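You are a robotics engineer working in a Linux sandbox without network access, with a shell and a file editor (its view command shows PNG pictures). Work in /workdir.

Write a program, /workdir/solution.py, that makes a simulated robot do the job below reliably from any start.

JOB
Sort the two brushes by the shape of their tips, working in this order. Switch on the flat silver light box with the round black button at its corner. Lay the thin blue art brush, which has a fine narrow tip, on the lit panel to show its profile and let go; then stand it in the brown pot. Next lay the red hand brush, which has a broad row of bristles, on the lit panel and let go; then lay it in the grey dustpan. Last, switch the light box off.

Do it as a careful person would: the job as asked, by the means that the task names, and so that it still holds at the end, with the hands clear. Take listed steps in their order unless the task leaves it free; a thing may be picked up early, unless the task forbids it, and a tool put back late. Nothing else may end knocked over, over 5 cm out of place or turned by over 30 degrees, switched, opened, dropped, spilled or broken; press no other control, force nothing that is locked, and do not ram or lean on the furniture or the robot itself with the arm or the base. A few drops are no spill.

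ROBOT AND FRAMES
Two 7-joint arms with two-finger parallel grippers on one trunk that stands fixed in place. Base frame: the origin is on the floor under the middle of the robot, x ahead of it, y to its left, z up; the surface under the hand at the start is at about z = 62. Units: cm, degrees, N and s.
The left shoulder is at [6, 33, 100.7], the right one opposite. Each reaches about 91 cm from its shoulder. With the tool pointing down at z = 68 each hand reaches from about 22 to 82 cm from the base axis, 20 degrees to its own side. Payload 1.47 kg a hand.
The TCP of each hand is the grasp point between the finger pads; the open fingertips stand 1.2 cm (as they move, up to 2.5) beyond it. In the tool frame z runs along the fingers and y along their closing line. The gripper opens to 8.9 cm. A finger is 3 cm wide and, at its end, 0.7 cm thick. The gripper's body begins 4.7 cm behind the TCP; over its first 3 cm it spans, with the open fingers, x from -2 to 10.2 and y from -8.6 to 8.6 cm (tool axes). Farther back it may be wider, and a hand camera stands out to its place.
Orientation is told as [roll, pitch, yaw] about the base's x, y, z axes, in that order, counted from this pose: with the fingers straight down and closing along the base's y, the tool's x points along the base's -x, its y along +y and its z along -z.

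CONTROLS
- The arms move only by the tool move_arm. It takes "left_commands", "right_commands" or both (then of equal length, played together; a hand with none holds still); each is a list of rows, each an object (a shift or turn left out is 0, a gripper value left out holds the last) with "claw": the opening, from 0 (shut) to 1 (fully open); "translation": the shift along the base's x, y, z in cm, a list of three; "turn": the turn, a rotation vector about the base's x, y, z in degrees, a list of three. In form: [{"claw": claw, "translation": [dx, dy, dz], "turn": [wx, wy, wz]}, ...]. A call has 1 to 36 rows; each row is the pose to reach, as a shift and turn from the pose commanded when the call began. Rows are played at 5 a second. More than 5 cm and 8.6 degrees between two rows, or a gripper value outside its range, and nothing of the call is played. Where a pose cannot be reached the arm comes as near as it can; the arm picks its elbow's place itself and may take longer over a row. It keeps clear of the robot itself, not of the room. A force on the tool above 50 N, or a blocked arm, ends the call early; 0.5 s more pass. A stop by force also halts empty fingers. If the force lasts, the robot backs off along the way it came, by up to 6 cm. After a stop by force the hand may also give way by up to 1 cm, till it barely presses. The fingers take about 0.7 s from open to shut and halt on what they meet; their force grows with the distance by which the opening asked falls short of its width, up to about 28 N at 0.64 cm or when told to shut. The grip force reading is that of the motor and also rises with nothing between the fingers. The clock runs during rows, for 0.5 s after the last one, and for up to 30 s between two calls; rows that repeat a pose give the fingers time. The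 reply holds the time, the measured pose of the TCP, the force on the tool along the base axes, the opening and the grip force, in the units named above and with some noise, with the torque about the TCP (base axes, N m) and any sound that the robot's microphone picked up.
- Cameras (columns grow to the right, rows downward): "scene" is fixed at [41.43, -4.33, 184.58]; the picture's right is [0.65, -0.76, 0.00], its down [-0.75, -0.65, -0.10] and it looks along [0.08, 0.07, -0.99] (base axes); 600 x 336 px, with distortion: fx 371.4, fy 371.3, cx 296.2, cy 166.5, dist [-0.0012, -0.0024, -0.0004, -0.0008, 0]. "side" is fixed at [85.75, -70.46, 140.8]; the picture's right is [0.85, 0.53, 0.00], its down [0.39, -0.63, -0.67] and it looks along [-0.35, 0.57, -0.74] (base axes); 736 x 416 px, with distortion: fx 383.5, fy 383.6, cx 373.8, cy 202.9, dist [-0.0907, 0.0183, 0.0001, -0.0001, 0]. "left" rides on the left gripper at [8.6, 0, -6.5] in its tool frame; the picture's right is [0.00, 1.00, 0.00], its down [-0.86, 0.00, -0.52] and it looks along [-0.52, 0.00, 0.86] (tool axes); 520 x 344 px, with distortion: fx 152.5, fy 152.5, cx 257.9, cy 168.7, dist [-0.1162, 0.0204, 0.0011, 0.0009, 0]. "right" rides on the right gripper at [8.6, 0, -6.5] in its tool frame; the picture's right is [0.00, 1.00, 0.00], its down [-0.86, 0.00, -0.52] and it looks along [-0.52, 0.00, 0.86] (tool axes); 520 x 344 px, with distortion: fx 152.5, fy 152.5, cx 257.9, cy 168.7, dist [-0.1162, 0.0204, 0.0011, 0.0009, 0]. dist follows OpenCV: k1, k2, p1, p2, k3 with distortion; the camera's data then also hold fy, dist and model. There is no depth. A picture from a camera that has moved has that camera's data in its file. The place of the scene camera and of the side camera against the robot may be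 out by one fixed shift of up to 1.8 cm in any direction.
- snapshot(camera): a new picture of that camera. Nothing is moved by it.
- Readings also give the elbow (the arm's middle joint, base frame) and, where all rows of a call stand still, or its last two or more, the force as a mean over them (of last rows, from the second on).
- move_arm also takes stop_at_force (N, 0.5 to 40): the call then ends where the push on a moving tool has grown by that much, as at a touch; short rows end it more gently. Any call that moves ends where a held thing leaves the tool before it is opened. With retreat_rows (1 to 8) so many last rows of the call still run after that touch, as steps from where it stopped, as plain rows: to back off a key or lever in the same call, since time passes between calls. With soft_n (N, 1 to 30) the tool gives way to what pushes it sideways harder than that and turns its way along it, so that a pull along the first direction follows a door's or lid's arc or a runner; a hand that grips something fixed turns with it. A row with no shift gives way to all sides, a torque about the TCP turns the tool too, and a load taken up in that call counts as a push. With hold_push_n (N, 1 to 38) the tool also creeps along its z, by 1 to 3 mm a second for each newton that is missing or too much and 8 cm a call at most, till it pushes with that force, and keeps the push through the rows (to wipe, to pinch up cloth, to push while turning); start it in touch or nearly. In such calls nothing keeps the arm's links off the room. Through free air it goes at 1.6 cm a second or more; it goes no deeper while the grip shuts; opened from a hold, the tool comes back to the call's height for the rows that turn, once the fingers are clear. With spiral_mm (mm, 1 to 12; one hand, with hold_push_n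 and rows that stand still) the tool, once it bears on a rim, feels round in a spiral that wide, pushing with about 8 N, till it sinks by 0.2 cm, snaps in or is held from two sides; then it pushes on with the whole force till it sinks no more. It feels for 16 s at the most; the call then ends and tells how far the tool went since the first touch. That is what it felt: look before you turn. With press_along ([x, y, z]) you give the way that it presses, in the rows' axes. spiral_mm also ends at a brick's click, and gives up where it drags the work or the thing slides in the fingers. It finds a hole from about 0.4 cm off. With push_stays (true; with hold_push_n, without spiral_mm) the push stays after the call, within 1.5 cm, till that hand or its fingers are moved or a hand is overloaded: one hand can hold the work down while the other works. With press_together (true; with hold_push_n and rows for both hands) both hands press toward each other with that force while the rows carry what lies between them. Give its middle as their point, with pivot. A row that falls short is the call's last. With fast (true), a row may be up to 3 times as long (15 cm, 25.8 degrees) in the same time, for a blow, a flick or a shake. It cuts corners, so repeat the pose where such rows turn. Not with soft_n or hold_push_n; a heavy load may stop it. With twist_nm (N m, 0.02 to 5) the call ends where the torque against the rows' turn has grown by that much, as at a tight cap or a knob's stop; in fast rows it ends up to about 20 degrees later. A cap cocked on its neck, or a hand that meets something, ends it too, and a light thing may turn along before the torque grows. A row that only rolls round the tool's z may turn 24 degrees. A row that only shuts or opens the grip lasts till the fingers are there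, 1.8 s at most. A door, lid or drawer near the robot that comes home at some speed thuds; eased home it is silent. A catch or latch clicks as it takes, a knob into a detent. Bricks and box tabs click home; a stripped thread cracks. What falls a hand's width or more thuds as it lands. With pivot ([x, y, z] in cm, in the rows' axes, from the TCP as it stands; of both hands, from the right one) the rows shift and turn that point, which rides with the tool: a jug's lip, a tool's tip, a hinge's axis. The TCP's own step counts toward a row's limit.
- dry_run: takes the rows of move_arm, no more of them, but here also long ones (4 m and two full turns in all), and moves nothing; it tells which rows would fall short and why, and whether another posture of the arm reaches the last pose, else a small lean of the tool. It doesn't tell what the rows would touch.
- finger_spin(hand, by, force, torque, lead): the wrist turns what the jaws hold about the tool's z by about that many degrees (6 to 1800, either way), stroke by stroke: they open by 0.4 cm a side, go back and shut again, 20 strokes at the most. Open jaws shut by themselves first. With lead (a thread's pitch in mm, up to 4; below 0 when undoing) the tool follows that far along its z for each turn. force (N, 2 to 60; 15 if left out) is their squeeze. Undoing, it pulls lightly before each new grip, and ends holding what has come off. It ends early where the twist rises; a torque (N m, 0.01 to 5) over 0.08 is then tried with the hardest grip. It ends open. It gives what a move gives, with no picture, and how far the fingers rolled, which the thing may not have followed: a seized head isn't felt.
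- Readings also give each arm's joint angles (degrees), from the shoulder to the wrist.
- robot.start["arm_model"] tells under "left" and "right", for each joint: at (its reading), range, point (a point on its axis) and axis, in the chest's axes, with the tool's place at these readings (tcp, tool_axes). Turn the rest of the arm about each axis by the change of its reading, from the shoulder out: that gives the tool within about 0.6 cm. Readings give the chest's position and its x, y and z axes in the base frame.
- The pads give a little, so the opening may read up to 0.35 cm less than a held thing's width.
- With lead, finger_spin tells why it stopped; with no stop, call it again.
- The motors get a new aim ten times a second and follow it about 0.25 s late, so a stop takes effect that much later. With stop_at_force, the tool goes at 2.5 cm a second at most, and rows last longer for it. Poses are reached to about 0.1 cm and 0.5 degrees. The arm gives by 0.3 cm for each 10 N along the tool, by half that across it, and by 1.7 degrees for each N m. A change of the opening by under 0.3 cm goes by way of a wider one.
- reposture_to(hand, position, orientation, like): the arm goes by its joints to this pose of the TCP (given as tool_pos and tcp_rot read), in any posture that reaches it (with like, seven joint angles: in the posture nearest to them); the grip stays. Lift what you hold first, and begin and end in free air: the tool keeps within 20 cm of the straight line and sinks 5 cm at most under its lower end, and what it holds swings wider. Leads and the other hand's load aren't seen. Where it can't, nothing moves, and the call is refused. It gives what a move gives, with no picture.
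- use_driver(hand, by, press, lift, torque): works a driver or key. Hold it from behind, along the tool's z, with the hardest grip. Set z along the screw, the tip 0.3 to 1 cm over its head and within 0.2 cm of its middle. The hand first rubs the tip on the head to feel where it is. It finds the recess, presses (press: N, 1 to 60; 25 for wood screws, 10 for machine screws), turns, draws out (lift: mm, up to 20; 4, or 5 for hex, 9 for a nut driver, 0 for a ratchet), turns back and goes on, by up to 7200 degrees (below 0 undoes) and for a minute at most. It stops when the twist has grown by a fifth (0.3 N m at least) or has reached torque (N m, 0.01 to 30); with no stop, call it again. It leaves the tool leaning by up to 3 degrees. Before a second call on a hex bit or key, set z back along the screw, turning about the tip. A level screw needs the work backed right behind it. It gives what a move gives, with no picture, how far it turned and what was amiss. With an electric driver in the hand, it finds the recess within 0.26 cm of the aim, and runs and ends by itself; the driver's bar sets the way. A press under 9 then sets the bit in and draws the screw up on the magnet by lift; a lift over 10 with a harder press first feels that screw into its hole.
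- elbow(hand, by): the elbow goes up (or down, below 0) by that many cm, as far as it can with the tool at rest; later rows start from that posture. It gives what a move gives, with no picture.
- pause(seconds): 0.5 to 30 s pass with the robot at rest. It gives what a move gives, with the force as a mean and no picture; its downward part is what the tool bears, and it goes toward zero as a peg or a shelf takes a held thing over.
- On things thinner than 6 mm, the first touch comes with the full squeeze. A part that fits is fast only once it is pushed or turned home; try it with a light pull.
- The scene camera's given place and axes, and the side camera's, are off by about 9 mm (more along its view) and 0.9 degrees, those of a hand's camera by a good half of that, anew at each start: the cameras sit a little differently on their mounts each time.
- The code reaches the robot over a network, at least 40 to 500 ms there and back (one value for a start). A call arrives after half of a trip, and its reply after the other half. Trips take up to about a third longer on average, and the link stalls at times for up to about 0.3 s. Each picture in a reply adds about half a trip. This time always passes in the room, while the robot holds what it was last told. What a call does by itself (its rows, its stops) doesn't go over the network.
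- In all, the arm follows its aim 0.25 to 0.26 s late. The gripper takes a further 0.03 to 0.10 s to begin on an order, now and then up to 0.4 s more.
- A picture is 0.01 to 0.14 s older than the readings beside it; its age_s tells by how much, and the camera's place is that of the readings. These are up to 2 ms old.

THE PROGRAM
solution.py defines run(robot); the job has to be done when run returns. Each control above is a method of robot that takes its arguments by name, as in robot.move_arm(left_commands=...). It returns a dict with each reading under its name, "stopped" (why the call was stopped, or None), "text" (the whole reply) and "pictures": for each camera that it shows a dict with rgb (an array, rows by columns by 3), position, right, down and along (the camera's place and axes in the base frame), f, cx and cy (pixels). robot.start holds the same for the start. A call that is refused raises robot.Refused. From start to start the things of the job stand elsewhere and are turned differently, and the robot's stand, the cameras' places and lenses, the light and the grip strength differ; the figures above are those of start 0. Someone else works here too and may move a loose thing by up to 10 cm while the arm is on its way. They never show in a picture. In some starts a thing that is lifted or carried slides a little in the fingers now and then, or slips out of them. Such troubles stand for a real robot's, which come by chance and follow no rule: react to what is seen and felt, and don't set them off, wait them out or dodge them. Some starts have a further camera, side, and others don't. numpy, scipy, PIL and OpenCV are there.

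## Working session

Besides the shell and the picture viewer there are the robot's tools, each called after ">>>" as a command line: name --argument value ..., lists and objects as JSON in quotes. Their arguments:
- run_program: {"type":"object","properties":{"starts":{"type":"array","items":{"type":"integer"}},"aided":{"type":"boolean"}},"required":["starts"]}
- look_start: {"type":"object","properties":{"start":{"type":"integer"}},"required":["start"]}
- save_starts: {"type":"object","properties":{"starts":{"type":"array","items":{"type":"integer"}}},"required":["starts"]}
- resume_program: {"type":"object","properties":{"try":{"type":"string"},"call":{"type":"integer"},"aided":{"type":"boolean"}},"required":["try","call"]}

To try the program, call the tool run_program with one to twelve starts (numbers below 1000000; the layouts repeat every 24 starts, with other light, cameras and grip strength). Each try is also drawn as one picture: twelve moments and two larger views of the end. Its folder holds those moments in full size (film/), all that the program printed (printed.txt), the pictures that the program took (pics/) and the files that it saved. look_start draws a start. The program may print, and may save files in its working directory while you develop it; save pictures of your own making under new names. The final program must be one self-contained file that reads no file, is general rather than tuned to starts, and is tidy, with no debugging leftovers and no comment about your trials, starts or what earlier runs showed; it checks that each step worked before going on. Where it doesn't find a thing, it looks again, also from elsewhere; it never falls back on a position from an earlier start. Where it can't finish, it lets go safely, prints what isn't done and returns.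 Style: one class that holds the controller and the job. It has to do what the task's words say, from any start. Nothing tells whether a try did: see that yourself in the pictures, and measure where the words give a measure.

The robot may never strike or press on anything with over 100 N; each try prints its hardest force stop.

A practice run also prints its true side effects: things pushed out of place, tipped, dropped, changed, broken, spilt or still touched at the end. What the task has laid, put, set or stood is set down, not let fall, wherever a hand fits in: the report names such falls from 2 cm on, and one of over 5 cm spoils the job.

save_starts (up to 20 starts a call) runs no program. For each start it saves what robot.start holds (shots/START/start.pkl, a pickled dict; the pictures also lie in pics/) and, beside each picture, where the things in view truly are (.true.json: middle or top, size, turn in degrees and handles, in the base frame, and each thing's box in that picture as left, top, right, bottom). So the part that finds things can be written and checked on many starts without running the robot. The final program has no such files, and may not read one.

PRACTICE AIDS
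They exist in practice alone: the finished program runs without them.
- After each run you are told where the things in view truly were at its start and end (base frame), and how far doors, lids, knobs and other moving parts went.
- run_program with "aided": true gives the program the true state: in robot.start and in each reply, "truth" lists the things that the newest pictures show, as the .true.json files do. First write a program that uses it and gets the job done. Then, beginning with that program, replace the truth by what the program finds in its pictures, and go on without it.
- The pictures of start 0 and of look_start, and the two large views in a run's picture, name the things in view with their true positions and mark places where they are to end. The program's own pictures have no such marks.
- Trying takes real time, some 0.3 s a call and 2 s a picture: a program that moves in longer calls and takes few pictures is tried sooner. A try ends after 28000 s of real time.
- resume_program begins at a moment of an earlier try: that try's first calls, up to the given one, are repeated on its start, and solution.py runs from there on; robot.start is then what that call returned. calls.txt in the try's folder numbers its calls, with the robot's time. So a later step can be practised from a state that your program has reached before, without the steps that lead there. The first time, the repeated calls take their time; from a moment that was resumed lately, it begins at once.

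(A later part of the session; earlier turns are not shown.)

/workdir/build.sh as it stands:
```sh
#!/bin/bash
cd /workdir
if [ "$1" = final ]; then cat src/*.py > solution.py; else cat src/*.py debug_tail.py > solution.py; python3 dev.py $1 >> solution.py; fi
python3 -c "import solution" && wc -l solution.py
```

```bash
cd /workdir && cat src/40_plan.py src/50_move.py
```

```text
    # ------------------------------------------------------------------ planning

    @staticmethod
    def strain(gap, margin):
        """A cost that is slight where a gap exceeds its margin, and 10 where none is left."""
        return 10 * np.exp(np.minimum(-3 * gap / margin, 4))

    def crowding(self, balls, without=()):
        """The cost of each row of balls for coming near the room and the things."""
        cost = np.zeros(len(balls))
        balls = balls.astype(np.float32)
        for name, pose in self.things.items():
            if name in without or name == self.held:
                continue
            margin, blocks = self.solids[self.form.get(name, name)]
            local = self.to_local(pose, balls[..., :3]).astype(np.float32)
            gap = np.inf
            for block in np.array(blocks, np.float32):
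                beyond = np.maximum(np.abs(local - block[:3]) - block[3:6], 0)
                flat = np.maximum(np.hypot(beyond[..., 0], beyond[..., 1]) - block[6], 0)
                gap = np.minimum(gap, np.hypot(flat, beyond[..., 2]))
            cost += self.strain((gap - balls[..., 3]).min(1), margin)
        return cost

    def awkwardness(self, hand, joints, misses, carried, without=()):
        """The cost of rows of joint angles: reach, joint stops, the other arm, the room and the things."""
        low, high = self.arms[hand]["range"].T
        room = np.minimum(joints - low, high - joints)
        room[:, 3] = np.minimum(joints[:, 3] - 40, room[:, 3])
        balls = self.arm_balls(hand, joints, carried)
        other = self.resting_balls(HANDS[hand == "left"])
        own = np.delete(balls, np.s_[len(LINK_BALLS)::2], 1)[:, :, None]
        apart = np.linalg.norm(own[..., :3] - other[:, :3], axis=3) - own[..., 3] - other[:, 3]
        return (self.strain(room, 18).sum(1) + 10 * misses + self.strain(apart.min((1, 2)) - ARM_GAP, 5)
                + self.crowding(balls, without))

    def rest_pose(self, hand, inward=0.0, tilt=0.0):
        """A high pose near the shoulder; swung inward, the hand camera overlooks the desk."""
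        yaw = self.wrap(self.things["desk"][3]) - SIDE[hand] * inward
        wrist = self.arms[hand]["points"][1] + 39 * self.heading(yaw) + [0, 0, 34]
        return self.backed_off([*wrist, yaw + SIDE[hand] * 28, tilt], -25)

    def resting_balls(self, hand):
        joints = self.posture(hand, self.rest_pose(hand)[None])[0]
        return self.arm_balls(hand, joints, np.array([[0, 0, -5, 8.0], [0, 0, -15, 7.0]]))[0]

    def pose_cost(self, hand, poses, opening, without):
        """The cost of working at tool poses (any array of them), coming in along the fingers."""
        cost = 0.0
        for distance in (0, 5, HOVER):
            near = self.backed_off(poses.reshape(-1, 5), distance)
            cost = np.maximum(cost, self.awkwardness(
                hand, *self.posture(hand, near), self.hand_balls(opening), without))
        for failed, penalty in self.shunned[hand]:
            alike = np.abs(self.wrap(near[:, 3:] - failed[3:])).max(1) < 12
            cost += penalty * (alike & (np.linalg.norm(near[:, :3] - failed[:3], axis=1) < HOVER))
        return cost.reshape(poses.shape[:-1])

    def grasps(self, name):
        """Ways to hold a brush, as tool poses in its frame, and how much each is disliked."""
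        form = self.form[name]
        heights = TIP_HEIGHTS[form]
        if name == "art brush":
            along, flip, tilt, height = self.grid(
                [-6.5, -3.5, -1, 0.5, 2, 5.5], [0, 180], [-48, -35, -22, -11, 0, 11, 20], heights).T
            dislike = np.abs(along + 0.5) * 0.12 + (tilt / 36) ** 2
        else:
            along, flip, tilt, height = self.grid(
                [1, 3, 5.5] if form == name else [4.5, 6.5], [0, 180], [-42, -30, -15, 0, 15, 25], heights).T
            dislike = np.abs(along - HAND_BALANCE) * 0.4 + np.abs(tilt) * 0.03 + height - heights[0]
        grasps = np.column_stack([along, 0 * along, 0 * along, flip, tilt])
        grasps[:, 2] = height + FINGER_CORNER * np.abs(np.sin(np.radians(tilt)))
        return self.backed_off(grasps, self.finger_reach(WIDTH[form])), dislike

    def jaws(self, name, skew=0):
        return min(1.2 * WIDTH[self.form[name]] + 2.0 + 0.06 * abs(skew), FULL_OPENING)

    def taking_pose(self, name, grasp, skew):
        """The tool pose for a grasp. Fingers set askew turn the brush into line as they shut."""
        reach = self.finger_reach(WIDTH[self.form[name]])
        tips = self.backed_off(grasp, -reach) + [0, 0, 0, skew, 0]
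        return self.compose(self.things[name], self.backed_off(tips, reach))

    def panel_margin(self, name, local):
        """How far a brush at these poses in the light box's frame lies inside the panel's edge."""
        balls = self.thing_balls(name)
        middles = self.to_base(local[..., None, :], balls[:, :3]) - PANEL_MIDDLE
        return (PANEL_HALF - np.abs(middles[..., :2]) - balls[:, 3:]).min((-1, -2))

    def pan_offsets(self, local):
        """How far off the dustpan's middle the hand brush's middle and head lie, at these poses in its frame."""
        aside = 1.3 * ON_SIDE.get(self.form["hand brush"], 0)
        return [self.to_base(local, point) - PAN_MIDDLE for point in ([0, aside, 0], [6.3, 0, 0])]

    def brush_gap(self, places):
        """How far the hand brush at these poses is from the art brush, as seen from above."""
        balls = self.thing_balls("hand brush")
        local = self.to_local(self.things["art brush"], self.to_base(places[..., None, :], balls[:, :3]))
        return (np.hypot(np.maximum(np.abs(local[..., 0]) - ART_HALF, 0), local[..., 1]) - balls[:, 3]).min(-1)

    def lying_cost(self, name, places, without):
        """The cost of a brush at these poses for coming near the other things."""
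        balls = self.thing_balls(name)
        middles = self.to_base(places[:, None], balls[:, :3])
        return self.crowding(np.dstack([middles, np.broadcast_to(balls[:, 3], middles.shape[:2])]), without)

    def places(self, name, target):
        """Poses at which a brush can be put down at the target, and their costs."""
        if target == "pot":
            places = self.compose(self.things[target], self.grid(0, 0, 0, np.arange(0, 360, 15)))
            return places, np.zeros(len(places))
        frame = self.things[target]
        if target == "light box":
            local = self.grid(np.arange(-9, 6, 2.0), np.arange(-12, 13, 3.0), BOX_HEIGHT, np.arange(0, 360, 15))
            cost = self.strain(self.panel_margin(name, local), 3.0 if name == "art brush" else 1.5)
        elif target == "dustpan":
            local = self.grid(np.arange(3, 11, 1.0), np.arange(-6, 7, 1.0), PAN_FLOOR, np.arange(0, 360, 10))
            middle, head = self.pan_offsets(local)
            cost = middle ** 2 @ [0.09, 0.04, 0] + 0.04 * head[:, 0] ** 2 - (self.form[name] != name)
        else:  # on the desk near where it was: off the art brush, its head inside the edge and off the pan's lip
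            frame = np.array([*self.things[name][:2], DESK_Z, self.things[name][3]])
            local = self.grid(np.arange(-36, 37, 3.0), np.arange(-10, 11, 2.0), 0, np.arange(-30, 31, 10))
            places = self.compose(frame, local)
            head = self.to_base(places[:, None], self.grid([-4, 2, 8, 14], 0, 0))
            off_pan = (np.abs(self.to_local(self.things["dustpan"], head)[..., :2]) > PAN_HALF + 3).any(-1)
            free = (self.on_desk(head, -5) & off_pan).all(1)
            cost = self.strain(self.brush_gap(places), 12) + np.abs(local) @ [0.03, 0.03, 0, 0.01] + 9 * ~free
        places, cost = self.compose(frame, local[cost < 4]), cost[cost < 4]
        cost += self.lying_cost(name, places, self.touched(name, target))
        good = np.flatnonzero(cost < cost.min() + 1.5)
        good = good[np.argsort(np.linalg.norm(places[good, :2], axis=1))[:200]]
        if target == "light box":
            cost[good] += self.onward_cost(name, places[good])
        good = good[np.argsort(cost[good], kind="stable")[:70]]
        return places[good], cost[good]

    @staticmethod
    def touched(name, support):
        """What the fingers may come right up to, at work on a brush that lies on this support."""
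        return (name, support) if support == "light box" else (name,)

    def endings(self, hand, name, target, grasps, places):
        """Tool poses [grasp, place] that put a brush down at these places of the target, and their costs."""
        jaws, touched = self.jaws(name), self.touched(name, target)
        if target != "pot":
            poses = self.compose(places, grasps[:, None])
            return poses, self.pose_cost(hand, poses, jaws, touched)
        cos, sin = np.cos(np.radians(LEAN)), np.sin(np.radians(LEAN))
        along, _, above, flip, tilt = (grasps + [ART_HALF, 0, -ART_RADIUS, 0, 0]).T
        upright = np.column_stack([0.4 + along * sin - above * cos, 0 * along,
                                   POT_FLOOR + along * cos + above * sin, flip, tilt + 90 - LEAN])
        poses = self.compose(places, upright[:, None])
        fit = (flip == 0) & (tilt < -20) & (np.abs(along - 13.5) < 2)
        cost = np.full(poses.shape[:2], 99.0)
        if fit.any():
            cost[fit] = np.maximum(*[self.pose_cost(hand, poses[fit] + [0, 0, rise, 0, 0], jaws, touched)
                                     for rise in (0, POT_HEIGHT + 2)])
        return poses, cost

    def onward_cost(self, name, places):
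        """For places on the panel, the least cost of taking a brush from there to where it belongs."""
        grasps, dislike = self.grasps(name)
        homes, fitting = self.places(name, HOME[name])
        best = np.full(len(places), TOO_COSTLY)
        for hand in HANDS:
            ending = dislike + (fitting + self.endings(hand, name, HOME[name], grasps, homes)[1]).min(1)
            fit = np.argsort(ending)[:min(12, (ending < TOO_COSTLY).sum())]
            if len(fit):
                taking = self.endings(hand, name, "light box", grasps[fit], places)[1]
                best = np.minimum(best, (ending[fit, None] + taking).min(0))
        return best

    def plan_grasp(self, name, target, without=()):
        """The cost, hand, grasp and skew that best take a brush from where it lies to the target."""
        grasps, dislike = self.grasps(name)
        touched = self.touched(name, "light box" if self.things[name][2] > DESK_Z + 1 else "desk") + without
        places, fitting = self.places(name, target)
        skews = SKEWS.get(self.form[name], [0])
        plans = [(np.inf, None, None, 0)]
        for hand in HANDS:
            poses = self.wound(hand, [self.taking_pose(name, grasps, skew) for skew in skews])
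            taking = dislike + [self.pose_cost(hand, row, self.jaws(name, skew), touched)
                                for row, skew in zip(poses, skews)]
            for cost, row, skew in zip(taking, poses, skews):
                lying, lifted = (self.lying_cost(name, self.held_pose(row, grasps) + [0, 0, rise, 0], touched)
                                 for rise in (0, 6))
                cost += np.clip(lifted - lying, 0, 10)  # for being under a handle
                if skew:  # the fingers swing the brush round or, if tilted far, ride over it
                    cost += 4 + 0.03 * abs(skew) + 0.3 * np.minimum(lying, 10)
                    cost += 8 * (np.abs(grasps[:, 4]) + abs(skew) > 68)
            fit = np.flatnonzero(taking.min(0) < 2 * TOO_COSTLY)
            if len(fit):
                way = taking[:, fit].argmin(0)
                ends, cost = self.endings(hand, name, target, grasps[fit], places)
                cost = taking[way, fit] + (cost + fitting + self.detour(hand, poses[way, fit, None], ends)).min(1)
                plans.append((cost.min(), hand, grasps[fit[cost.argmin()]], skews[way[cost.argmin()]]))
        return min(plans, key=lambda plan: plan[0])

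    def lies_badly(self, name):
        """Whether a brush had better be laid anew on the panel before it is taken to where it belongs."""
        if name == "art brush" and not self.lies_within(name, "light box"):
            return True  # only there is it sure to lie level, with ends that can be told apart
        cost = self.plan_grasp(name, HOME[name])[0]
        return cost > TOO_COSTLY / 2 and cost > self.plan_grasp(name, "light box")[0] + 2

    def hindered(self, target, cost):
        """Whether the hand brush lying beside it is what makes the art brush this costly to take."""
        if cost < TOO_COSTLY / 2 or self.brush_gap(self.things["hand brush"]) > 6:
            return False
        return cost > self.plan_grasp("art brush", target, ("hand brush",))[0] + 4

    def plan_ending(self, target):
        """The cost and the tool pose at which the held brush is best put down at the target."""
        hand, name = self.holder, self.held
        places, fitting = self.places(name, target)
        ends, cost = self.endings(hand, name, target, self.grasp[None], places)
        cost = cost[0] + fitting + self.detour(hand, self.pose(hand), ends[0])
        return cost.min(), ends[0, cost.argmin()]

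    def easiest(self, hand, poses):
        """Of some tool poses in free air, the one that suits the arm best, and its cost."""
        cost = self.awkwardness(hand, *self.posture(hand, poses), self.carried_balls(hand))
        cost += self.detour(hand, self.pose(hand), poses) + self.exposure(hand, poses)
        return cost.min(), poses[cost.argmin()]

    def exposure(self, hand, poses):
        """The cost of carrying a load high, or near the desk's edge."""
        height = poses[..., 2] - DESK_Z
        inside = (DESK_HALF - np.abs(self.to_local(self.things["desk"], poses[..., :3])[..., :2])).min(-1)
        return (hand == self.holder) * (0.05 * height + 3 * self.ramp(height / 2 - inside, 0, 12))

    def detour(self, hand, start, ends):
        """A small cost for long ways and turns."""
        change = self.wound(hand, ends) - start
        return 0.02 * np.linalg.norm(change[..., :2], axis=-1) + 0.006 * np.abs(change[..., 3])

    @staticmethod
    def pace(corners, stride):
        """After how many rows each of these tool poses is reached, at a stride in cm."""
        change = np.diff(corners, axis=0)
        rows = np.maximum(np.linalg.norm(change[:, :3], axis=1) / stride, np.linalg.norm(change[:, 3:], axis=1) / 7.5)
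        return np.append(0, np.cumsum(rows + 1e-6))

    def along(self, corners, shares, stride):
        """Tool poses at these shares of the way along some corners."""
        marks = self.pace(corners, stride)
        return np.column_stack([np.interp(shares * marks[-1], marks, column) for column in corners.T])

    def route(self, hand, goal):
        """The corners of a clear way for the tool from where it is to the goal."""
        start, goal = self.pose(hand), self.wound(hand, goal)
        middle = (start + goal) / 2
        routes = []
        for rise in (None, 0, 4, 9, 16):
            for aside in np.vstack([np.zeros(3), *[r * self.heading(np.arange(0, 360, 60)) for r in (9, 20)]]):
                corners = np.array([start, start, middle + [*aside, 0, 0], goal, goal])
                if rise is not None:
                    corners[1:4, 2] = max(start[2], goal[2]) + rise
                routes.append(corners)
                if aside.any() and rise in (0, 9):
                    routes.append(np.array([start, [*corners[2, :3], *start[3:]], corners[2],
                                            [*corners[2, :3], *goal[3:]], goal]))
        routes = np.array(routes)
        paths = np.array([self.along(corners, np.linspace(0, 1, 36), 4.0) for corners in routes])
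        joints, misses = self.follow(hand, self.joints(hand), paths)
        cost = self.awkwardness(hand, joints.reshape(-1, 7), 0.3 * misses.ravel(), self.carried_balls(hand))
        cost = cost.reshape(len(routes), -1)
        effort = 0.03 * np.linalg.norm(np.diff(routes[..., :3], axis=1), axis=2).sum(1)
        effort += 0.06 * np.abs(joints[:, -1, 2])  # the elbow's swing out of its upright plane
        effort += 6 * (joints[:, -1, 5] < FLIPPED)
        effort += 4 * self.exposure(hand, paths).mean(1)
        given = cost[:, :1] * (np.linalg.norm(paths[..., :3] - start[:3], axis=2) < 4)  # by where the hand is now
        best = ((cost - given).max(1) + 2 * cost.mean(1) + effort).argmin()
        if cost[best].max() > max(TOO_COSTLY, cost[best, 0] + 2):
            self.shunned[hand].append((goal, 10))
            raise RuntimeError(f"no clear way for the {hand} hand")
        return routes[best, 1:]

    # ------------------------------------------------------------------ moving

    def send(self, hand, poses, opening=None, **options):
        """Play tool poses as the rows of one call; returns why it was stopped, or None."""
        tcp, tool = self.aim[hand]
        turns = Rotation.from_matrix(self.tool_axes(poses) @ tool.T).as_rotvec(degrees=True)
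        steps = np.hstack([poses[:, :3] - tcp, turns])
        lead = int(np.linalg.norm(turns[0]) / 8)  # rows that undo a roll which a stop has left
        steps = np.vstack([np.linspace(0, steps[0], lead + 2)[1:], steps[1:]])
        rows = [{"translation": step[:3].tolist(), "turn": step[3:].tolist()} for step in steps]
        if opening is not None:
            rows = [dict(row, claw=opening / FULL_OPENING) for row in rows]
        self.readings.update(self.robot.move_arm(**{hand + "_commands": rows}, **options))
        self.aim[hand] = poses[-1, :3], self.tool_axes(poses[-1])
        tcp, tool = self.measured(hand)
        astray = np.linalg.norm(tcp - self.aim[hand][0]) > 0.8 or np.abs(tool - self.aim[hand][1]).max() > 0.04
        if self.readings["stopped"] or astray:
            self.aim[hand] = tcp, tool
        self.check_hold()
        return self.readings["stopped"]

    def glide(self, hand, corners, opening=None):
        """Move through free air along tool poses, starting and stopping gently."""
        corners = np.vstack([self.pose(hand), corners])
        stride = 2.5 if hand == self.holder else 4.0
        rows = self.pace(corners, stride)[-1]
        calls = int(np.ceil(rows / 21))
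        speed = np.array([0.25, 0.5, 0.75] + [1] * int(np.ceil(max(rows / calls - 3, 0))) + [0.75, 0.5, 0.25, 0])
        for call in range(calls):
            poses = self.along(corners, (call + np.cumsum(speed) / speed.sum()) / calls, stride)
            if self.send(hand, poses, opening):
                raise RuntimeError(f"the {hand} arm was stopped on its way")
            if not self.near(self.pose(hand), poses[-1], 1.0, 8):
                raise RuntimeError(f"the {hand} arm fell short")

    def shift(self, hand, goal):
        """Glide straight to a nearby tool pose."""
        self.glide(hand, [self.wound(hand, goal, self.joints(hand)[6])])

    def creep(self, hand, goal, force):
        """Move straight to a tool pose, slowing toward its end; tells whether a touch ended the move."""
        start, goal = self.pose(hand), self.wound(hand, goal, self.joints(hand)[6])
        self.way_back.setdefault(hand, start)
        length = max(np.linalg.norm((goal - start)[:3]), 0.1)
        left = np.concatenate([np.arange(length - 0.3, 1.6, -max(0.5, length / 26)), np.arange(1.4, -0.1, -0.2)])
        poses = goal + (start - goal) * (left[left < length] / length)[:, None]
        return bool(self.send(hand, poses, stop_at_force=force))

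    def withdraw(self, hand, goal=None):
        """Take a hand straight up from its work, the way it came or to a given pose."""
        came_from = self.way_back.pop(hand, None)
        goal = came_from if goal is None else goal
        if goal is not None:
            self.shift(hand, goal)

    def set_jaws(self, hand, opening, rows=1):
        """Open or shut the fingers with the tool at rest; more rows make it slower."""
        openings = np.linspace(self.opening(hand), opening, rows + 1)[1:]
        commands = [{"claw": float(np.clip(value / FULL_OPENING, 0, 1))} for value in openings]
        self.readings.update(self.robot.move_arm(**{hand + "_commands": commands}))

    def empty(self):
        """Whether the fingers that should hold a brush have shut on nothing."""
        return self.opening(self.holder) < 0.3 * WIDTH[self.form[self.held]]

    def check_hold(self):
        if self.held and self.empty():
            name = self.let_go()
            self.doubt[name] = np.inf
            raise RuntimeError(f"the {name} is not in the fingers")

    def let_go(self):
        """Note that the held brush now lies where the hand had it; returns its name."""
        name, pose = self.held, self.held_pose(self.pose(self.holder), self.grasp)
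        pose[2] = self.ground(pose[:3])
        self.things[name], self.doubt[name] = pose, 3.0
        self.holder = self.held = self.grasp = None
        return name

    def flipped(self, hand):
        return self.joints(hand)[5] < FLIPPED

    def straighten(self, hand):
        """Bring an elbow that has swung out to a side back above the arm, and a flipped wrist back."""
        if abs(self.joints(hand)[2]) <= 30 and not self.flipped(hand):
            return
        for goal in (self.pose(hand), self.pose(hand) + [0, 0, 10, 0, 0], self.rest_pose(hand)):
            like = self.posture(hand, goal[None])[0][0]
            cost = self.awkwardness(hand, np.linspace(self.joints(hand), like, 15), 0, self.carried_balls(hand))
            if abs(like[6]) < 168 and cost.max() < max(TOO_COSTLY, cost[0] + 2):
                with suppress(self.robot.Refused):
                    self.readings.update(self.robot.reposture_to(
                        hand=hand, position=goal[:3].tolist(), orientation=[0.0, -goal[4], self.wrap(goal[3])],
                        like=like.tolist()))
                    self.aim[hand] = self.measured(hand)
                    return
            if not self.flipped(hand):
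                return

    def travel(self, hand, goal, opening=None):
        if self.flipped(hand):
            self.straighten(hand)
        if 15 < abs(self.joints(hand)[2]) < 75:  # a leaning elbow would swing out farther on the way
            with suppress(self.robot.Refused):
                self.readings.update(self.robot.elbow(hand=hand, by=10))
        self.glide(hand, self.route(hand, goal), opening)

    def rest(self, hand):
        goal = self.rest_pose(hand)
        if np.abs(self.pose(hand) - self.wound(hand, goal)).max() > 2:
            self.travel(hand, goal, None if hand == self.holder else FULL_OPENING)
            if hand != self.holder:
                self.straighten(hand)

    def reach(self, hand, goal, opening=None):
        """Send a hand to a pose, with the other one out of its way."""
        self.rest(HANDS[hand == "left"])
        self.travel(hand, goal, opening)
```

```bash
cd /workdir && cat src/60_job.py; cat dev.py hooks.py debug_tail.py
```

```text
    # ------------------------------------------------------------------ looking about

    def survey(self):
        """Find the light box, the desk, the lamp and the things to sort."""
        for turn in (0, 40, -80):
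            for hand in HANDS if turn else ():
                self.shift(hand, self.pose(hand) + [0, 0, 0, turn, 0])
            pictures = {camera: self.snapshot(camera) for camera in CAMERAS}
            for hand in HANDS:
                self.calibrate(hand, [pictures[hand]])
            views = [self.make_view(camera, pictures[camera]) for camera in CAMERAS]
            if self.notice(views, "light box"):
                break
        else:
            raise RuntimeError("the light box was not found")
        self.things["desk"], self.doubt["desk"] = self.fit_desk(views), 0.0
        for name in MOVABLE:
            self.notice(views, name, any_form=False)
        for inward in (24, 8):
            for hand in HANDS:
                self.straighten(hand)
                self.travel(hand, self.rest_pose(hand, inward, 14))
            views = [self.look(camera) for camera in CAMERAS]
            if self.find_lamp(views):
                break
        for name in MOVABLE:
            self.notice(views, name, least_share=0.97, any_form=False)
        for name in MOVABLE:
            self.locate(name)

    def overlook(self, place):
        """Pictures of a place on the desk from a free hand above it or, with no place, of the whole desk."""
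        if place is None:
            for hand in HANDS:
                self.rest(hand)
            return [self.look(camera) for camera in CAMERAS]
        poses = np.array([[*(place[:2] - back * self.heading(yaw)[:2]), DESK_Z + height, yaw, tilt]
                          for back, height, tilt in ((4, 22, 0), (4, 27, 0), (12, 22, 20))
                          for yaw in range(0, 360, 30)])
        cost, pose, hand = min([(*self.easiest(hand, poses), hand) for hand in HANDS], key=lambda plan: plan[0])
        if cost > TOO_COSTLY:
            return []
        self.reach(hand, pose, FULL_OPENING)
        return [self.look(hand)]

    def search(self, name):
        """Find a thing anywhere on the desk: round its last place, from above, and part by part."""
        last = [self.things[name]] if name in self.things else []
        parts = self.to_base(self.things["desk"], self.grid([-16, 12], [-30, 0, 30], 0))
        for place in [*last, None, *parts]:
            self.doubt[name] = np.inf
            if not self.notice(self.overlook(place), name):
                continue
            if self.doubt[name] < (2.0 if name == "light box" else 1.2):
                return
            self.doubt[name] = np.inf
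            if self.notice(self.overlook(self.things[name]), name, 13):
                return
        raise RuntimeError(f"the {name} was not found")

    def locate(self, name, doubt=99.0):
        """Search for a thing, with empty hands, unless its place is known this well."""
        if self.doubt.get(name, np.inf) > doubt:
            self.lay_aside()
            self.search(name)

    def overlooked(self, name):
        """Whether a thing has been found again just where a close look missed it."""
        return self.near(self.things[name], self.missed, 1.5, 8)

    def glance(self, hand, name):
        """Take a picture from a hand at work on a thing, and note what stands round that."""
        view = self.look(hand)
        for other in MOVABLE:
            if other != name and other not in self.handled:
                self.notice([view], other, 12, 0.97, any_form=False)
        return view

    def close_look(self, hand, name):
        """Find a thing afresh from a hand near it; returns the picture."""
        view = self.glance(hand, name)
        self.doubt[name] = np.inf
        if not self.notice([view], name, 13, 0.35 if name == "dustpan" else 0.45):
            self.missed = self.things[name]
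            self.shunned[hand].append((self.pose(hand), 4))
            raise RuntimeError(f"the {name} is no longer where it was")
        return view

    def glow(self, view):
        """How bright the panel looks, beside the desk and in itself."""
        points = PANEL_MIDDLE + self.grid(np.linspace(-10, 10, 15), np.linspace(-16, 16, 21), 0)
        level, tone, seen = self.sample(view, self.to_base(self.things["light box"], points), "level", "tone", "seen")
        if seen.mean() < 0.1:
            raise RuntimeError("the panel is out of sight")
        return np.median((tone.mean(1) + level / 250)[seen > 0.9])

    def panel_has_moved(self, view):
        """Whether the picture shows the lit panel to be off its known place."""
        shifts = self.grid(np.arange(-10, 11), np.arange(-10, 11), 0, [-15, 0, 15])
        poses = self.compose(self.things["light box"], shifts + [PANEL_MIDDLE[0], 0, 0, 0])
        score, share = self.agreement(view, self.shapes["lit panel"][-1], poses)
        fit = score / np.maximum(share, 0.4)
        return fit.max() > fit[np.abs(shifts).max(1) <= 2].max() + 0.15

    def between_fingers(self, hand, name):
        """Whether a brush still lies where the open fingers have come down."""
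        if self.overlooked(name):
            return True
        expected, view = self.things[name], self.look(hand)
        least_score, *_, parts = self.shapes[self.form[name]]
        poses = self.compose(expected, self.grid([-1, 0, 1], np.linspace(-0.8, 0.8, 9), 0, np.linspace(-3, 3, 5)))
        score, share = self.agreement(view, parts, poses)
        there = (score > (least_score - 0.07) * share).any()
        if there and name == "art brush":
            poses, fits = self.art_brush_fits(view, poses[score.argmax()])
            there = any(self.near(pose, expected, 1.5, 10) for pose in poses[fits > fits.max() - 0.05])
        if not there:
            self.missed = expected
        return there

    def lies_within(self, name, target):
        """Whether a brush, as last seen, lies on the panel or in the dustpan."""
        brush, place = self.things[name], self.things[target]
        local = np.append(self.to_local(place, brush[:3]), brush[3] - place[3])
        if target == "dustpan":
            return np.abs(self.pan_offsets(local)).max() < 7
        return self.panel_margin(name, local) > -0.5

    def out_of_balance(self, hand):
        """Whether the wrist feels the hand brush to be held far from where it should be."""
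        across = self.heading(self.pose(hand)[3] - self.grasp[3] + 90)
        lever = 100 * across @ self.readings[hand + "_torque"] / HAND_WEIGHT
        return abs(HAND_BALANCE - lever - self.grasp[0]) > 4.5

    # ------------------------------------------------------------------ the job

    def switch(self, on):
        """Press the button with shut fingers, and see that the panel changes as wanted."""
        def presses():
            button = self.to_base(self.things["light box"], BUTTON)
            return self.backed_off(self.grid(*button, np.arange(0, 360, 15), 0), self.finger_reach(0))

        if self.shining == on:
            return
        self.locate("light box")
        plans = []
        for hand in HANDS:
            cost = self.pose_cost(hand, presses(), 0, ["light box"]) + self.detour(hand, self.pose(hand), presses())
            cost += 0.01 * np.abs(self.wrap(presses()[:, 3] - self.things["light box"][3] - 40))
            plans.append((cost.min(), hand, cost.argmin()))
        _, hand, best = min(plans)
        self.reach(hand, self.backed_off(presses()[best], HOVER + 6), 0)
        view = self.glance(hand, "light box")
        expected = self.to_base(self.things["light box"], BUTTON)
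        button = self.match(view, "button", expected, 5.0)
        if not button or button[1] < 0.6:
            self.doubt["light box"] = np.inf
            raise RuntimeError("the button was not found")
        self.things["light box"][:2] += button[0][:2] - expected[:2]
        before, press = self.glow(view), presses()[best]
        self.shift(hand, self.backed_off(press, 3))
        self.creep(hand, self.backed_off(press, -0.7), 5.0)
        self.withdraw(hand, self.backed_off(press, HOVER + 6))
        change = self.glow(self.look(hand)) - before
        if abs(change) > 0.2:
            self.shining = change > 0
        if self.shining != on:
            raise RuntimeError("the light box did not switch")

    def approach(self, name, target):
        """Bring a hand above a brush in a way that suits the target; returns the hand, its grasp and its skew."""
        for slack in (1.5, 2.0, 3.0, 3.0):
            cost, hand, grasp, skew = self.plan_grasp(name, target)
            if name == "art brush" and self.hindered(target, cost):
                self.make_room()
                cost, hand, grasp, skew = self.plan_grasp(name, target)
            if cost > 2 * TOO_COSTLY:
                self.doubt[name] = np.inf
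                raise RuntimeError(f"no way to take the {name}")
            form, planned = self.form[name], self.taking_pose(name, grasp, skew)
            self.reach(hand, self.backed_off(planned, HOVER), self.jaws(name, skew))
            self.close_look(hand, name)
            if self.form[name] == form and self.near(self.taking_pose(name, grasp, skew), planned, slack, 8):
                return hand, grasp, skew
        raise RuntimeError(f"the {name} was not seen to lie still")

    def grip(self, name, target):
        """Shut the fingers on a brush where it lies; tells whether they were in line with it."""
        hand, grasp, skew = self.approach(name, target)
        pose = self.taking_pose(name, grasp, skew)
        self.shunned[hand].append((self.pose(hand), 1.5))  # till it has worked
        self.shift(hand, self.backed_off(pose, HOVER - 3))
        self.creep(hand, pose - [0, 0, 0.3 * (name == "art brush" and not skew), 0, 0], 2.5)
        if self.pose(hand)[2] > pose[2] + 0.6 or not self.between_fingers(hand, name):
            self.doubt[name] = np.inf
            raise RuntimeError(f"the {name} is not between the fingers")
        self.set_jaws(hand, 0, 2)
        self.holder, self.held, self.grasp = hand, name, grasp
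        self.handled.add(name)
        if self.empty():
            self.release()
            self.doubt[name] = np.inf
            raise RuntimeError(f"the fingers have missed the {name}")
        self.shunned[hand].pop()
        return not skew

    def pick(self, name, target):
        """Take a brush up; one that lies badly for the target is first laid anew, or turned where it lies."""
        self.locate(name)
        self.locate("hand brush")
        self.locate(target, 2.0)
        if self.form[name] == "standing brush":
            raise RuntimeError(f"the {name} stands in the pot before its time")
        if target == HOME[name] and self.lies_badly(name):
            self.lay(name, "light box")
        if not self.grip(name, target):
            self.release()
            self.grip(name, target)
        hand, pose = self.holder, self.pose(self.holder)
        self.withdraw(hand, pose + [0, 0, 4, 0, 0])
        if name == "hand brush" and self.out_of_balance(hand):
            self.set_down(pose)
            self.release()
            self.doubt[name] = np.inf
            raise RuntimeError(f"the {name} was taken by its end")

    def bring(self, name, target):
        """Carry a brush to just above the target; returns the tool pose at which to set it down."""
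        if self.held not in (None, name):
            self.make_room()
        self.locate(target)
        if not self.held:
            self.pick(name, target)
        hand = self.holder
        for _ in range(4):
            cost, pose = self.plan_ending(target)
            if cost > 2 * TOO_COSTLY:
                if target == HOME[name]:
                    self.doubt[target] = np.inf
                raise RuntimeError(f"no way to bring the {name} to the {target}")
            planned = self.things[target]
            outlook = hover = pose + [0, 0, POT_HEIGHT + 3 if target == "pot" else 8, 0, 0]
            if target == "pot":  # from straight above, it is out of the camera's sight
                steps = [(-back, aside, 0, 0, hover[4] - less)
                         for back, less in ((12, 0), (7, 15), (2, 30)) for aside in (0, -7, 7)]
                outlook = self.easiest(hand, self.compose(hover, steps))[1]
            self.reach(hand, outlook)
            if target != HOME[name] or self.form[name] != name:  # a brush that has rolled over blinds the camera
                return pose
            if not self.overlooked(target):
                self.close_look(hand, target)
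            if self.near(self.things[target], planned, 1.5, 5):
                change = np.append(self.things[target][:3] - planned[:3], [0, 0])
                self.shift(hand, hover + change - [0, 0, 1, 0, 0])
                return pose + change
        raise RuntimeError(f"the {target} was not seen to stand still")

    def set_down(self, pose):
        """Lower the held brush until it is borne; returns how far above the given pose that was."""
        hand = self.holder
        if not self.creep(hand, pose - [0, 0, 0.6, 0, 0], 2.0):
            self.creep(hand, pose - [0, 0, 1.8, 0, 0], 2.0)
        elif self.pose(hand)[2] > pose[2] + 0.8:
            self.creep(hand, pose, 4.0)  # levels a brush that hangs askew
        return self.pose(hand)[2] - pose[2]

    def release(self):
        hand = self.holder
        self.set_jaws(hand, self.jaws(self.let_go()), 3)
        self.withdraw(hand, self.backed_off(self.pose(hand), HOVER))

    def make_room(self):
        """Lay the hand brush on the desk a little way off the art brush, so that the fingers can get at that."""
        pose = self.bring("hand brush", "desk")
        hand = self.holder
        self.set_down(pose)
        self.release()
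        self.close_look(hand, "hand brush")

    def start_afresh(self, target):
        """After a bad fit at the target, lay the brush back on the panel so as to take it anew."""
        name = self.held
        self.withdraw(self.holder)
        self.lay(name, "light box")
        self.doubt[target] = np.inf
        raise RuntimeError(f"the {name} did not go into the {target}")

    def lay(self, name, target):
        """Lay a brush on the panel or in the dustpan, let go, and see that it lies there."""
        pose = self.bring(name, target)
        hand = self.holder
        if self.set_down(pose) > 2.0 and target == "dustpan":
            self.start_afresh(target)
        self.release()
        view = self.close_look(hand, name)
        if target == "dustpan":
            self.notice([view], target, 12)
        elif self.panel_has_moved(view):
            self.search(target)
        if not self.lies_within(name, target):
            raise RuntimeError(f"the {name} does not lie well within the {target}")

    def stand(self, name, target):
        """Stand the art brush in the pot, tip up, let go, and see that it stands there."""
        if not self.held:
            self.locate(name)
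            if self.form[name] == "standing brush":
                return
        pose = self.bring(name, target)
        hand = self.holder
        if self.set_down(pose) > 5.0:
            self.start_afresh(target)
        pot = self.spot(self.look(hand), target, target, 6, 0.5)
        if not pot or not self.near(pot[0], self.things[target], 3.2):
            raise RuntimeError(f"the {name} has come down beside the {target}")
        self.release()
        self.close_look(hand, name)
        if self.form[name] != "standing brush":
            raise RuntimeError(f"the {name} does not stand in the {target}")

    def lay_aside(self):
        """Put a brush that is still held down on the panel."""
        if self.held:
            self.lay(self.held, "light box")

    def put_down(self):
        """Lower a brush that is still held onto whatever lies under the hand, and let go."""
        if self.held:
            pose = self.pose(self.holder)
            self.creep(self.holder, [*pose[:2], DESK_Z + self.grasp[2] - 1, *pose[3:]], 2.0)
            self.release()

    def persist(self, step, *arguments):
        """Try a step several times, from clear poses; tells whether it came off."""
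        for _ in range(10):
            try:
                for hand in HANDS:
                    self.withdraw(hand)
                step(*arguments)
                return True
            except (RuntimeError, ValueError, self.robot.Refused) as trouble:
                print("Setback:", trouble)
        return False

    def run(self):
        """Do the steps in their order; whatever comes of them, end with empty hands at rest."""
        steps = [("find the things", self.survey),
                 ("switch the light box on", self.switch, True),
                 ("lay the art brush on the lit panel", self.lay, "art brush", "light box"),
                 ("stand the art brush in the pot", self.stand, "art brush", "pot"),
                 ("lay the hand brush on the lit panel", self.lay, "hand brush", "light box"),
                 ("lay the hand brush in the dustpan", self.lay, "hand brush", "dustpan"),
                 ("switch the light box off", self.switch, False)]
        while steps and self.persist(*steps[0][1:]):
            steps.pop(0)
        if "desk" in self.things:
            if not self.persist(self.lay_aside):
                self.persist(self.put_down)
            if len(steps) > 1 and self.shining and self.persist(*steps[-1][1:]):
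                steps.pop()
            for hand in HANDS:
                self.persist(self.rest, hand)
        print("Not done: " + "; ".join(step[0] for step in steps) if steps else "The job is done.")


def run(robot):
    BrushSorter(robot).run()
import pickle,sys
A,H,L,P,D='art brush','hand brush','light box','pot','dustpan'
C={}
if sys.argv[1:]==['hooks']: exec(open('hooks.py').read())
out=[]
for s,c in C.items():
    st=pickle.load(open(f'shots/{s}/start.pkl','rb')); out.append((list(st['left_tool_pos'])+list(st['right_tool_pos']),c))
print('\nDEV =',out)
print("SLIPS =", [(A,P,2,10,30)] if sys.argv[1:]==['slips'] else [(H,L,1,3,12),(H,D,1,4,20)] if sys.argv[1:]==['slips2'] else [])
print("CROWD =", sys.argv[1:]==["crowd"])
C={37:{('force',A,L):(-35,(-45,45)),('drop',H,L):(0.9,-35)},
   38:{('drop',H,L):(0.5,35)},
   40:{('drop',H,D):(0.3,-35)}}


# ---- development wrapper
import time as _time, traceback as _tb
np.set_printoptions(precision=1, suppress=True, linewidth=200)
_NAMES = {"art brush": "art brush", "hand brush": "hand brush", "pot": "brush water pot", "dustpan": "dustpan", "light box": "light box"}
class _Spy:
    def __init__(s, robot):
        s._r = robot; s.start = robot.start; s.Refused = robot.Refused; s.n = 0; s._t = 0; s.T = {}; s.note(robot.start)
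    def note(s, rep):
        t = rep.get("truth") or []
        s.fresh = {x["name"] for x in t}
        for x in t: s.T[x["name"]] = x
    def __getattr__(s, k):
        f = getattr(s._r, k)
        def g(**a):
            s.n += 1
            try: rep = f(**a)
            except s.Refused as e:
                print(f"#{s.n} {k} REFUSED {str(e)[:200]}"); raise
            if k == "snapshot":
                s.note(rep); print(f"#{s.n} snap {a['camera']}")
            else:
                h = a.get("hand") or ("left" if "left_commands" in a else "right")
                heard = [l for l in rep["text"].splitlines() if "heard" in l]
                if k == "move_arm" and not rep["stopped"] and rep["time_s"] - getattr(s, "_t", 0) < 0.2 * len(a[h + "_commands"]): print("EARLY", len(a[h + "_commands"]), [l for l in rep["text"].splitlines() if "reach" in l or "row" in l])
                s._t = rep["time_s"]
                print(f"#{s.n} {k[:4]} {h[0]} t{rep['time_s']:.0f} p{rep[h+'_tool_pos']} r{rep[h+'_tcp_rot']} F{rep[h+'_ft_force']} w{rep[h+'_width']} q{np.round(rep[h+'_joint angles']).astype(int).tolist()}", (rep["stopped"] or "")[:110], *heard)
            return rep
        return g
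def _wrap(name, show):
    f = getattr(BrushSorter, name)
    def g(self, *a, **k):
        t = _time.process_time(); r = f(self, *a, **k); show(self, a, r, _time.process_time() - t); return r
    setattr(BrushSorter, name, g)
def _noticed(self, a, r, t):
    n = a[1]; T = self.robot.T.get(_NAMES[n]); txt = ""
    if r and T and T.get("centre") and _NAMES[n] in self.robot.fresh:
        p = self.things[n]; txt = f"err {np.array(p[:2]) - T['centre'][:2]} {self.wrap(p[3] - T['yaw'] - 90 * (n == 'light box')) * (n != 'pot'):.0f} tilt {T.get('tilt')}"
    print(f"   {n}: {r} {self.things.get(n)} {self.form.get(n) if self.form.get(n) != n else ''} d{self.doubt.get(n, 99):.1f} sc {self._sc} {txt}"); self._sc = []
def _matched(self, a, r, t):
    if a[1] != "button": self._sc.append((round(r[1], 2), round(r[2], 2)) if r else 0)
BrushSorter._sc = []
_wrap("match", _matched); _wrap("notice", _noticed)
for _n in ("plan_grasp", "plan_ending", "find_lamp", "glow", "between_fingers", "panel_has_moved", "out_of_balance", "set_down", "hindered"):
    _wrap(_n, lambda self, a, r, t, n=_n: print(f"   {n} {[x for x in a if isinstance(x, str)]} -> {r} {self.things.get('lamp') if n == 'find_lamp' else ''} ({t:.1f}s)"))
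import copy as _copy, pickle as _pickle, sys as _sys
_LOG = []
def _looked(self, a, r, t):
    _LOG.append(_copy.deepcopy(dict(call=self.robot.n, camera=a[0], why=[_sys._getframe(k).f_code.co_name for k in (3, 4)],
        readings={k: v for k, v in self.readings.items() if k not in ("pictures", "truth", "arm_model")},
        truth={k: v for k, v in self.robot.T.items() if k in self.robot.fresh},
        state={k: getattr(self, k) for k in ("things", "doubt", "form", "holder", "held", "grasp", "camera_shift", "wood", "solids", "handled")})))
    T = self.robot.T.get(self.held)
    if T and self.held in self.robot.fresh and T.get("centre"):
        tcp, tool = self.measured(self.holder); mid = (np.array([0, 0, 0.5 if self.held == "art brush" else 3.9]) - self.grasp[:3]) @ self.tool_axes(self.grasp)
        print(f"   in hand: off {(np.array(T['centre']) - tcp) @ tool - mid} tilt {T.get('tilt')}")
_wrap("snapshot", _looked)
def _hooks(B, cfg):
    print("DEV", cfg)
    plan, grasps, reach, skews = B.plan_grasp, B.grasps, B.reach, dict(SKEWS)
    def plan_grasp(name, target, *more):
        want = cfg.get(("force", name, target)) if name not in B.handled or target != "light box" and not cfg.get(("once", name)) else None
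        if not want: return plan(name, target, *more)
        SKEWS[name] = want[1]
        def g(n):
            G, d = grasps(n); return G, d + 6 * (G[:, 4] != want[0])
        B.grasps = g
        try: r = plan(name, target)
        finally: B.grasps = grasps; SKEWS.update(skews)
        return (0, *r[1:])
    def reach2(hand, goal, opening=None):
        f = _sys._getframe(1)
        key = ("drop", B.held, f.f_locals.get("target")) if f.f_code.co_name == "bring" else None
        if key in cfg:
            share, roll = cfg.pop(key); B.rest(HANDS[hand == "left"])
            corners = np.vstack([B.pose(hand), B.route(hand, goal)]); k = int(share * 4)
            B.glide(hand, np.vstack([corners[1:k + 1], corners[k] + (share * 4 - k) * (corners[k + 1] - corners[k])]))
            t = B.heading(B.pose(hand)[3]) * roll; n = int(abs(roll) // 8) + 1
            B.robot.move_arm(**{hand + "_commands": [{"turn": (t * (i + 1) / n).tolist()} for i in range(n)]})
            B.robot.move_arm(**{hand + "_commands": [{"claw": 0.9}] * 3})
            B.readings.update(B.robot.move_arm(**{hand + "_commands": [{"turn": (-t * (i + 1) / n).tolist(), "claw": 0} for i in range(n)] + [{"turn": (-t).tolist()}] * 5}))
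            B.check_hold()
        reach(hand, goal, opening)
    B.plan_grasp, B.reach = plan_grasp, reach2
    if any(k[0] == "force" for k in cfg): B.lies_badly = lambda name: False
def _slips(B, name, target, count, low, high):
    rng = np.random.default_rng(); S = dict(left=count, rows=None)
    send, pick = B.send, B.pick
    def pick2(n, t):
        S["rows"] = None; pick(n, t)
        if (n, t) == (name, target) and S["left"]: S["rows"] = int(rng.integers(low, high))
    def send2(hand, poses, opening=None, **o):
        if S["rows"] is None or B.held != name or hand != B.holder: return send(hand, poses, opening, **o)
        k = S["rows"]
        if k >= len(poses) and not o:
            S["rows"] -= len(poses); return send(hand, poses, opening, **o)
        if o: S["rows"] = None; return send(hand, poses, opening, **o)
        S["rows"] = None; S["left"] -= 1
        P = np.vstack([poses, poses[-1:], poses[-1:]])[:k + 3]; tcp, tool = B.aim[hand]
        turns = Rotation.from_matrix(B.tool_axes(P) @ tool.T).as_rotvec(degrees=True)
        rows = [{"translation": (p[:3] - tcp).tolist(), "turn": t.tolist()} for p, t in zip(P, turns)]
        for r in rows[k:]: r["claw"] = (WIDTH[B.form[name]] + 1.2) / FULL_OPENING
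        B.readings.update(B.robot.move_arm(**{hand + "_commands": rows + rows[-1:] * 2}))
        B.aim[hand] = P[-1, :3], B.tool_axes(P[-1]); B.set_jaws(hand, 0)
        print("SLIP at", P[k], "edge", (DESK_HALF + B.to_local(B.things["desk"], P[k, :3])[:2])[0].round(1), "pot", B.things["pot"][:2], "w", B.opening(hand))
        B.check_hold(); raise RuntimeError("caught again")
    B.send, B.pick = send2, pick2
def _crowd(B):
    lay, places = B.lay, B.places; S = dict(done=False); rng = np.random.default_rng()
    def lay2(name, target):
        if not S["done"]:
            S["done"] = True; B.search("art brush"); A, H = B.things["art brush"], B.things["hand brush"]
            P = B.compose(A, B.grid(np.arange(-14, 15, 1.), np.arange(-8, 8.1, 0.5), 0, np.arange(0, 360, 10)))
            P = P[np.abs(B.wrap(P[:, 3] - H[3])) < 50]
            def gap(xs, half):
                l = B.to_local(A, B.to_base(P[:, None], B.grid(xs, 0, 0))); return np.hypot(np.maximum(np.abs(l[..., 0]) - half, 0), l[..., 1]).min(1)
            head, handle = np.arange(0, 13.1, 1.), np.arange(-13, -1, 1.)
            ok = (gap(head, 11.3) > 3.4) & ((gap(head, 2) < 4.5) | (gap(handle, 4) < 3))
            ok &= B.on_desk(B.to_base(P[:, None], [[-4, 0, 0], [14, 0, 0]]), -3.5).all(1) & (B.lying_cost("hand brush", P, ("hand brush", "art brush")) < 0.7)
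            if ok.any():
                P = P[ok][rng.integers(ok.sum())][None]; print("CROWD", A, P[0], B.to_local(A, P[0, :3]))
                B.places = lambda n, t: (P, np.zeros(1)) if t == "desk" else places(n, t)
                try: B.make_room()
                finally: B.places = places
                B.handled.discard("hand brush"); print("CROWDED gap", B.brush_gap(B.things["hand brush"]).round(1))
                B.doubt["art brush"] = np.inf
        lay(name, target)
    B.lay = lay2
def run(robot):
    B = BrushSorter(_Spy(robot))
    if CROWD: _crowd(B)
    for a in SLIPS: _slips(B, *a)
    for key, cfg in DEV:
        if np.abs(np.array(robot.start["left_tool_pos"] + robot.start["right_tool_pos"]) - key).max() < 0.5: _hooks(B, cfg)
    try: B.run()
    except Exception: _tb.print_exc()
    _pickle.dump(dict(log=_LOG, start={k: v for k, v in robot.start.items() if k != "pictures"}), open("record.pkl", "wb"))
    print("\n".join(["."] * 3 + [" " * 2600]))
```

```bash
cd /workdir && ./build.sh && cat sb.sh fin.sh mont.py mm.py && ls runs | tail -5
```

```text
1589 solution.py
for d in runs/$1_*; do echo "${d#runs/}: $(awk '/^#/{n=$1} /Setback|Not done|job is done|Trace/{print n" "$0}' $d/printed.txt | sed 's/Setback: //' | uniq -c -f1 | tr -s ' ' | cut -c1-110 | tr '\n' ';')"; done
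#!/bin/bash
# key lines of a batch
for d in runs/$1_*; do echo "== ${d#runs/}"; awk '/^#/{n=$1} /^CROWD|hindered.*True|Setback|Not done|Trace|job is done/{print "  "n" "substr($0,1,120)} /plan_grasp..art brush., .light/{sub(/.*float64/,"");gsub(/ +/," ");print "     "n" "substr($0,1,5)" "substr($0,index($0,")")+2,60)}' $d/printed.txt | uniq; done
import cv2,numpy as np,sys
def mont(ims,cols,labels=None):
    h=max(i.shape[0] for i in ims); w=max(i.shape[1] for i in ims)
    rows=(len(ims)+cols-1)//cols
    M=np.zeros((rows*h,cols*w,3),np.uint8)
    for k,i in enumerate(ims):
        if i.ndim==2: i=cv2.cvtColor(i,cv2.COLOR_GRAY2BGR)
        i=i.copy()
        if labels: cv2.putText(i,str(labels[k]),(4,16),0,0.55,(0,255,255),2)
        M[k//cols*h:k//cols*h+i.shape[0],k%cols*w:k%cols*w+i.shape[1]]=i
    return M
if __name__=='__main__':
    for c in ['scene','side','left','right']:
        for b in range(2):
            ss=range(b*12,b*12+12)
            ims=[cv2.imread(f'shots/{s}/pics/000_{c}.png') for s in ss]
            cv2.imwrite(f'v/{c}{b}.jpg',mont(ims,3,list(ss)),[1,92])
# montage by run:call
import sys; from rp import *; from mont import mont
ims=[];labs=[]
for a in sys.argv[2:]:
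    run,calls=a.split(':'); calls=[int(c) for c in calls.split(',')]
    for e in shots(run):
        if e['call'] in calls: ims.append(cv2.resize(cv2.imread(e['file']),(520,344))); labs.append(f"{run[4:]} #{e['call']} {e['camera']}")
cv2.imwrite('v/a.jpg',mont(ims,int(sys.argv[1]),labs),[1,88])
043_start169
043_start170
043_start171
043_start172
043_start185
```

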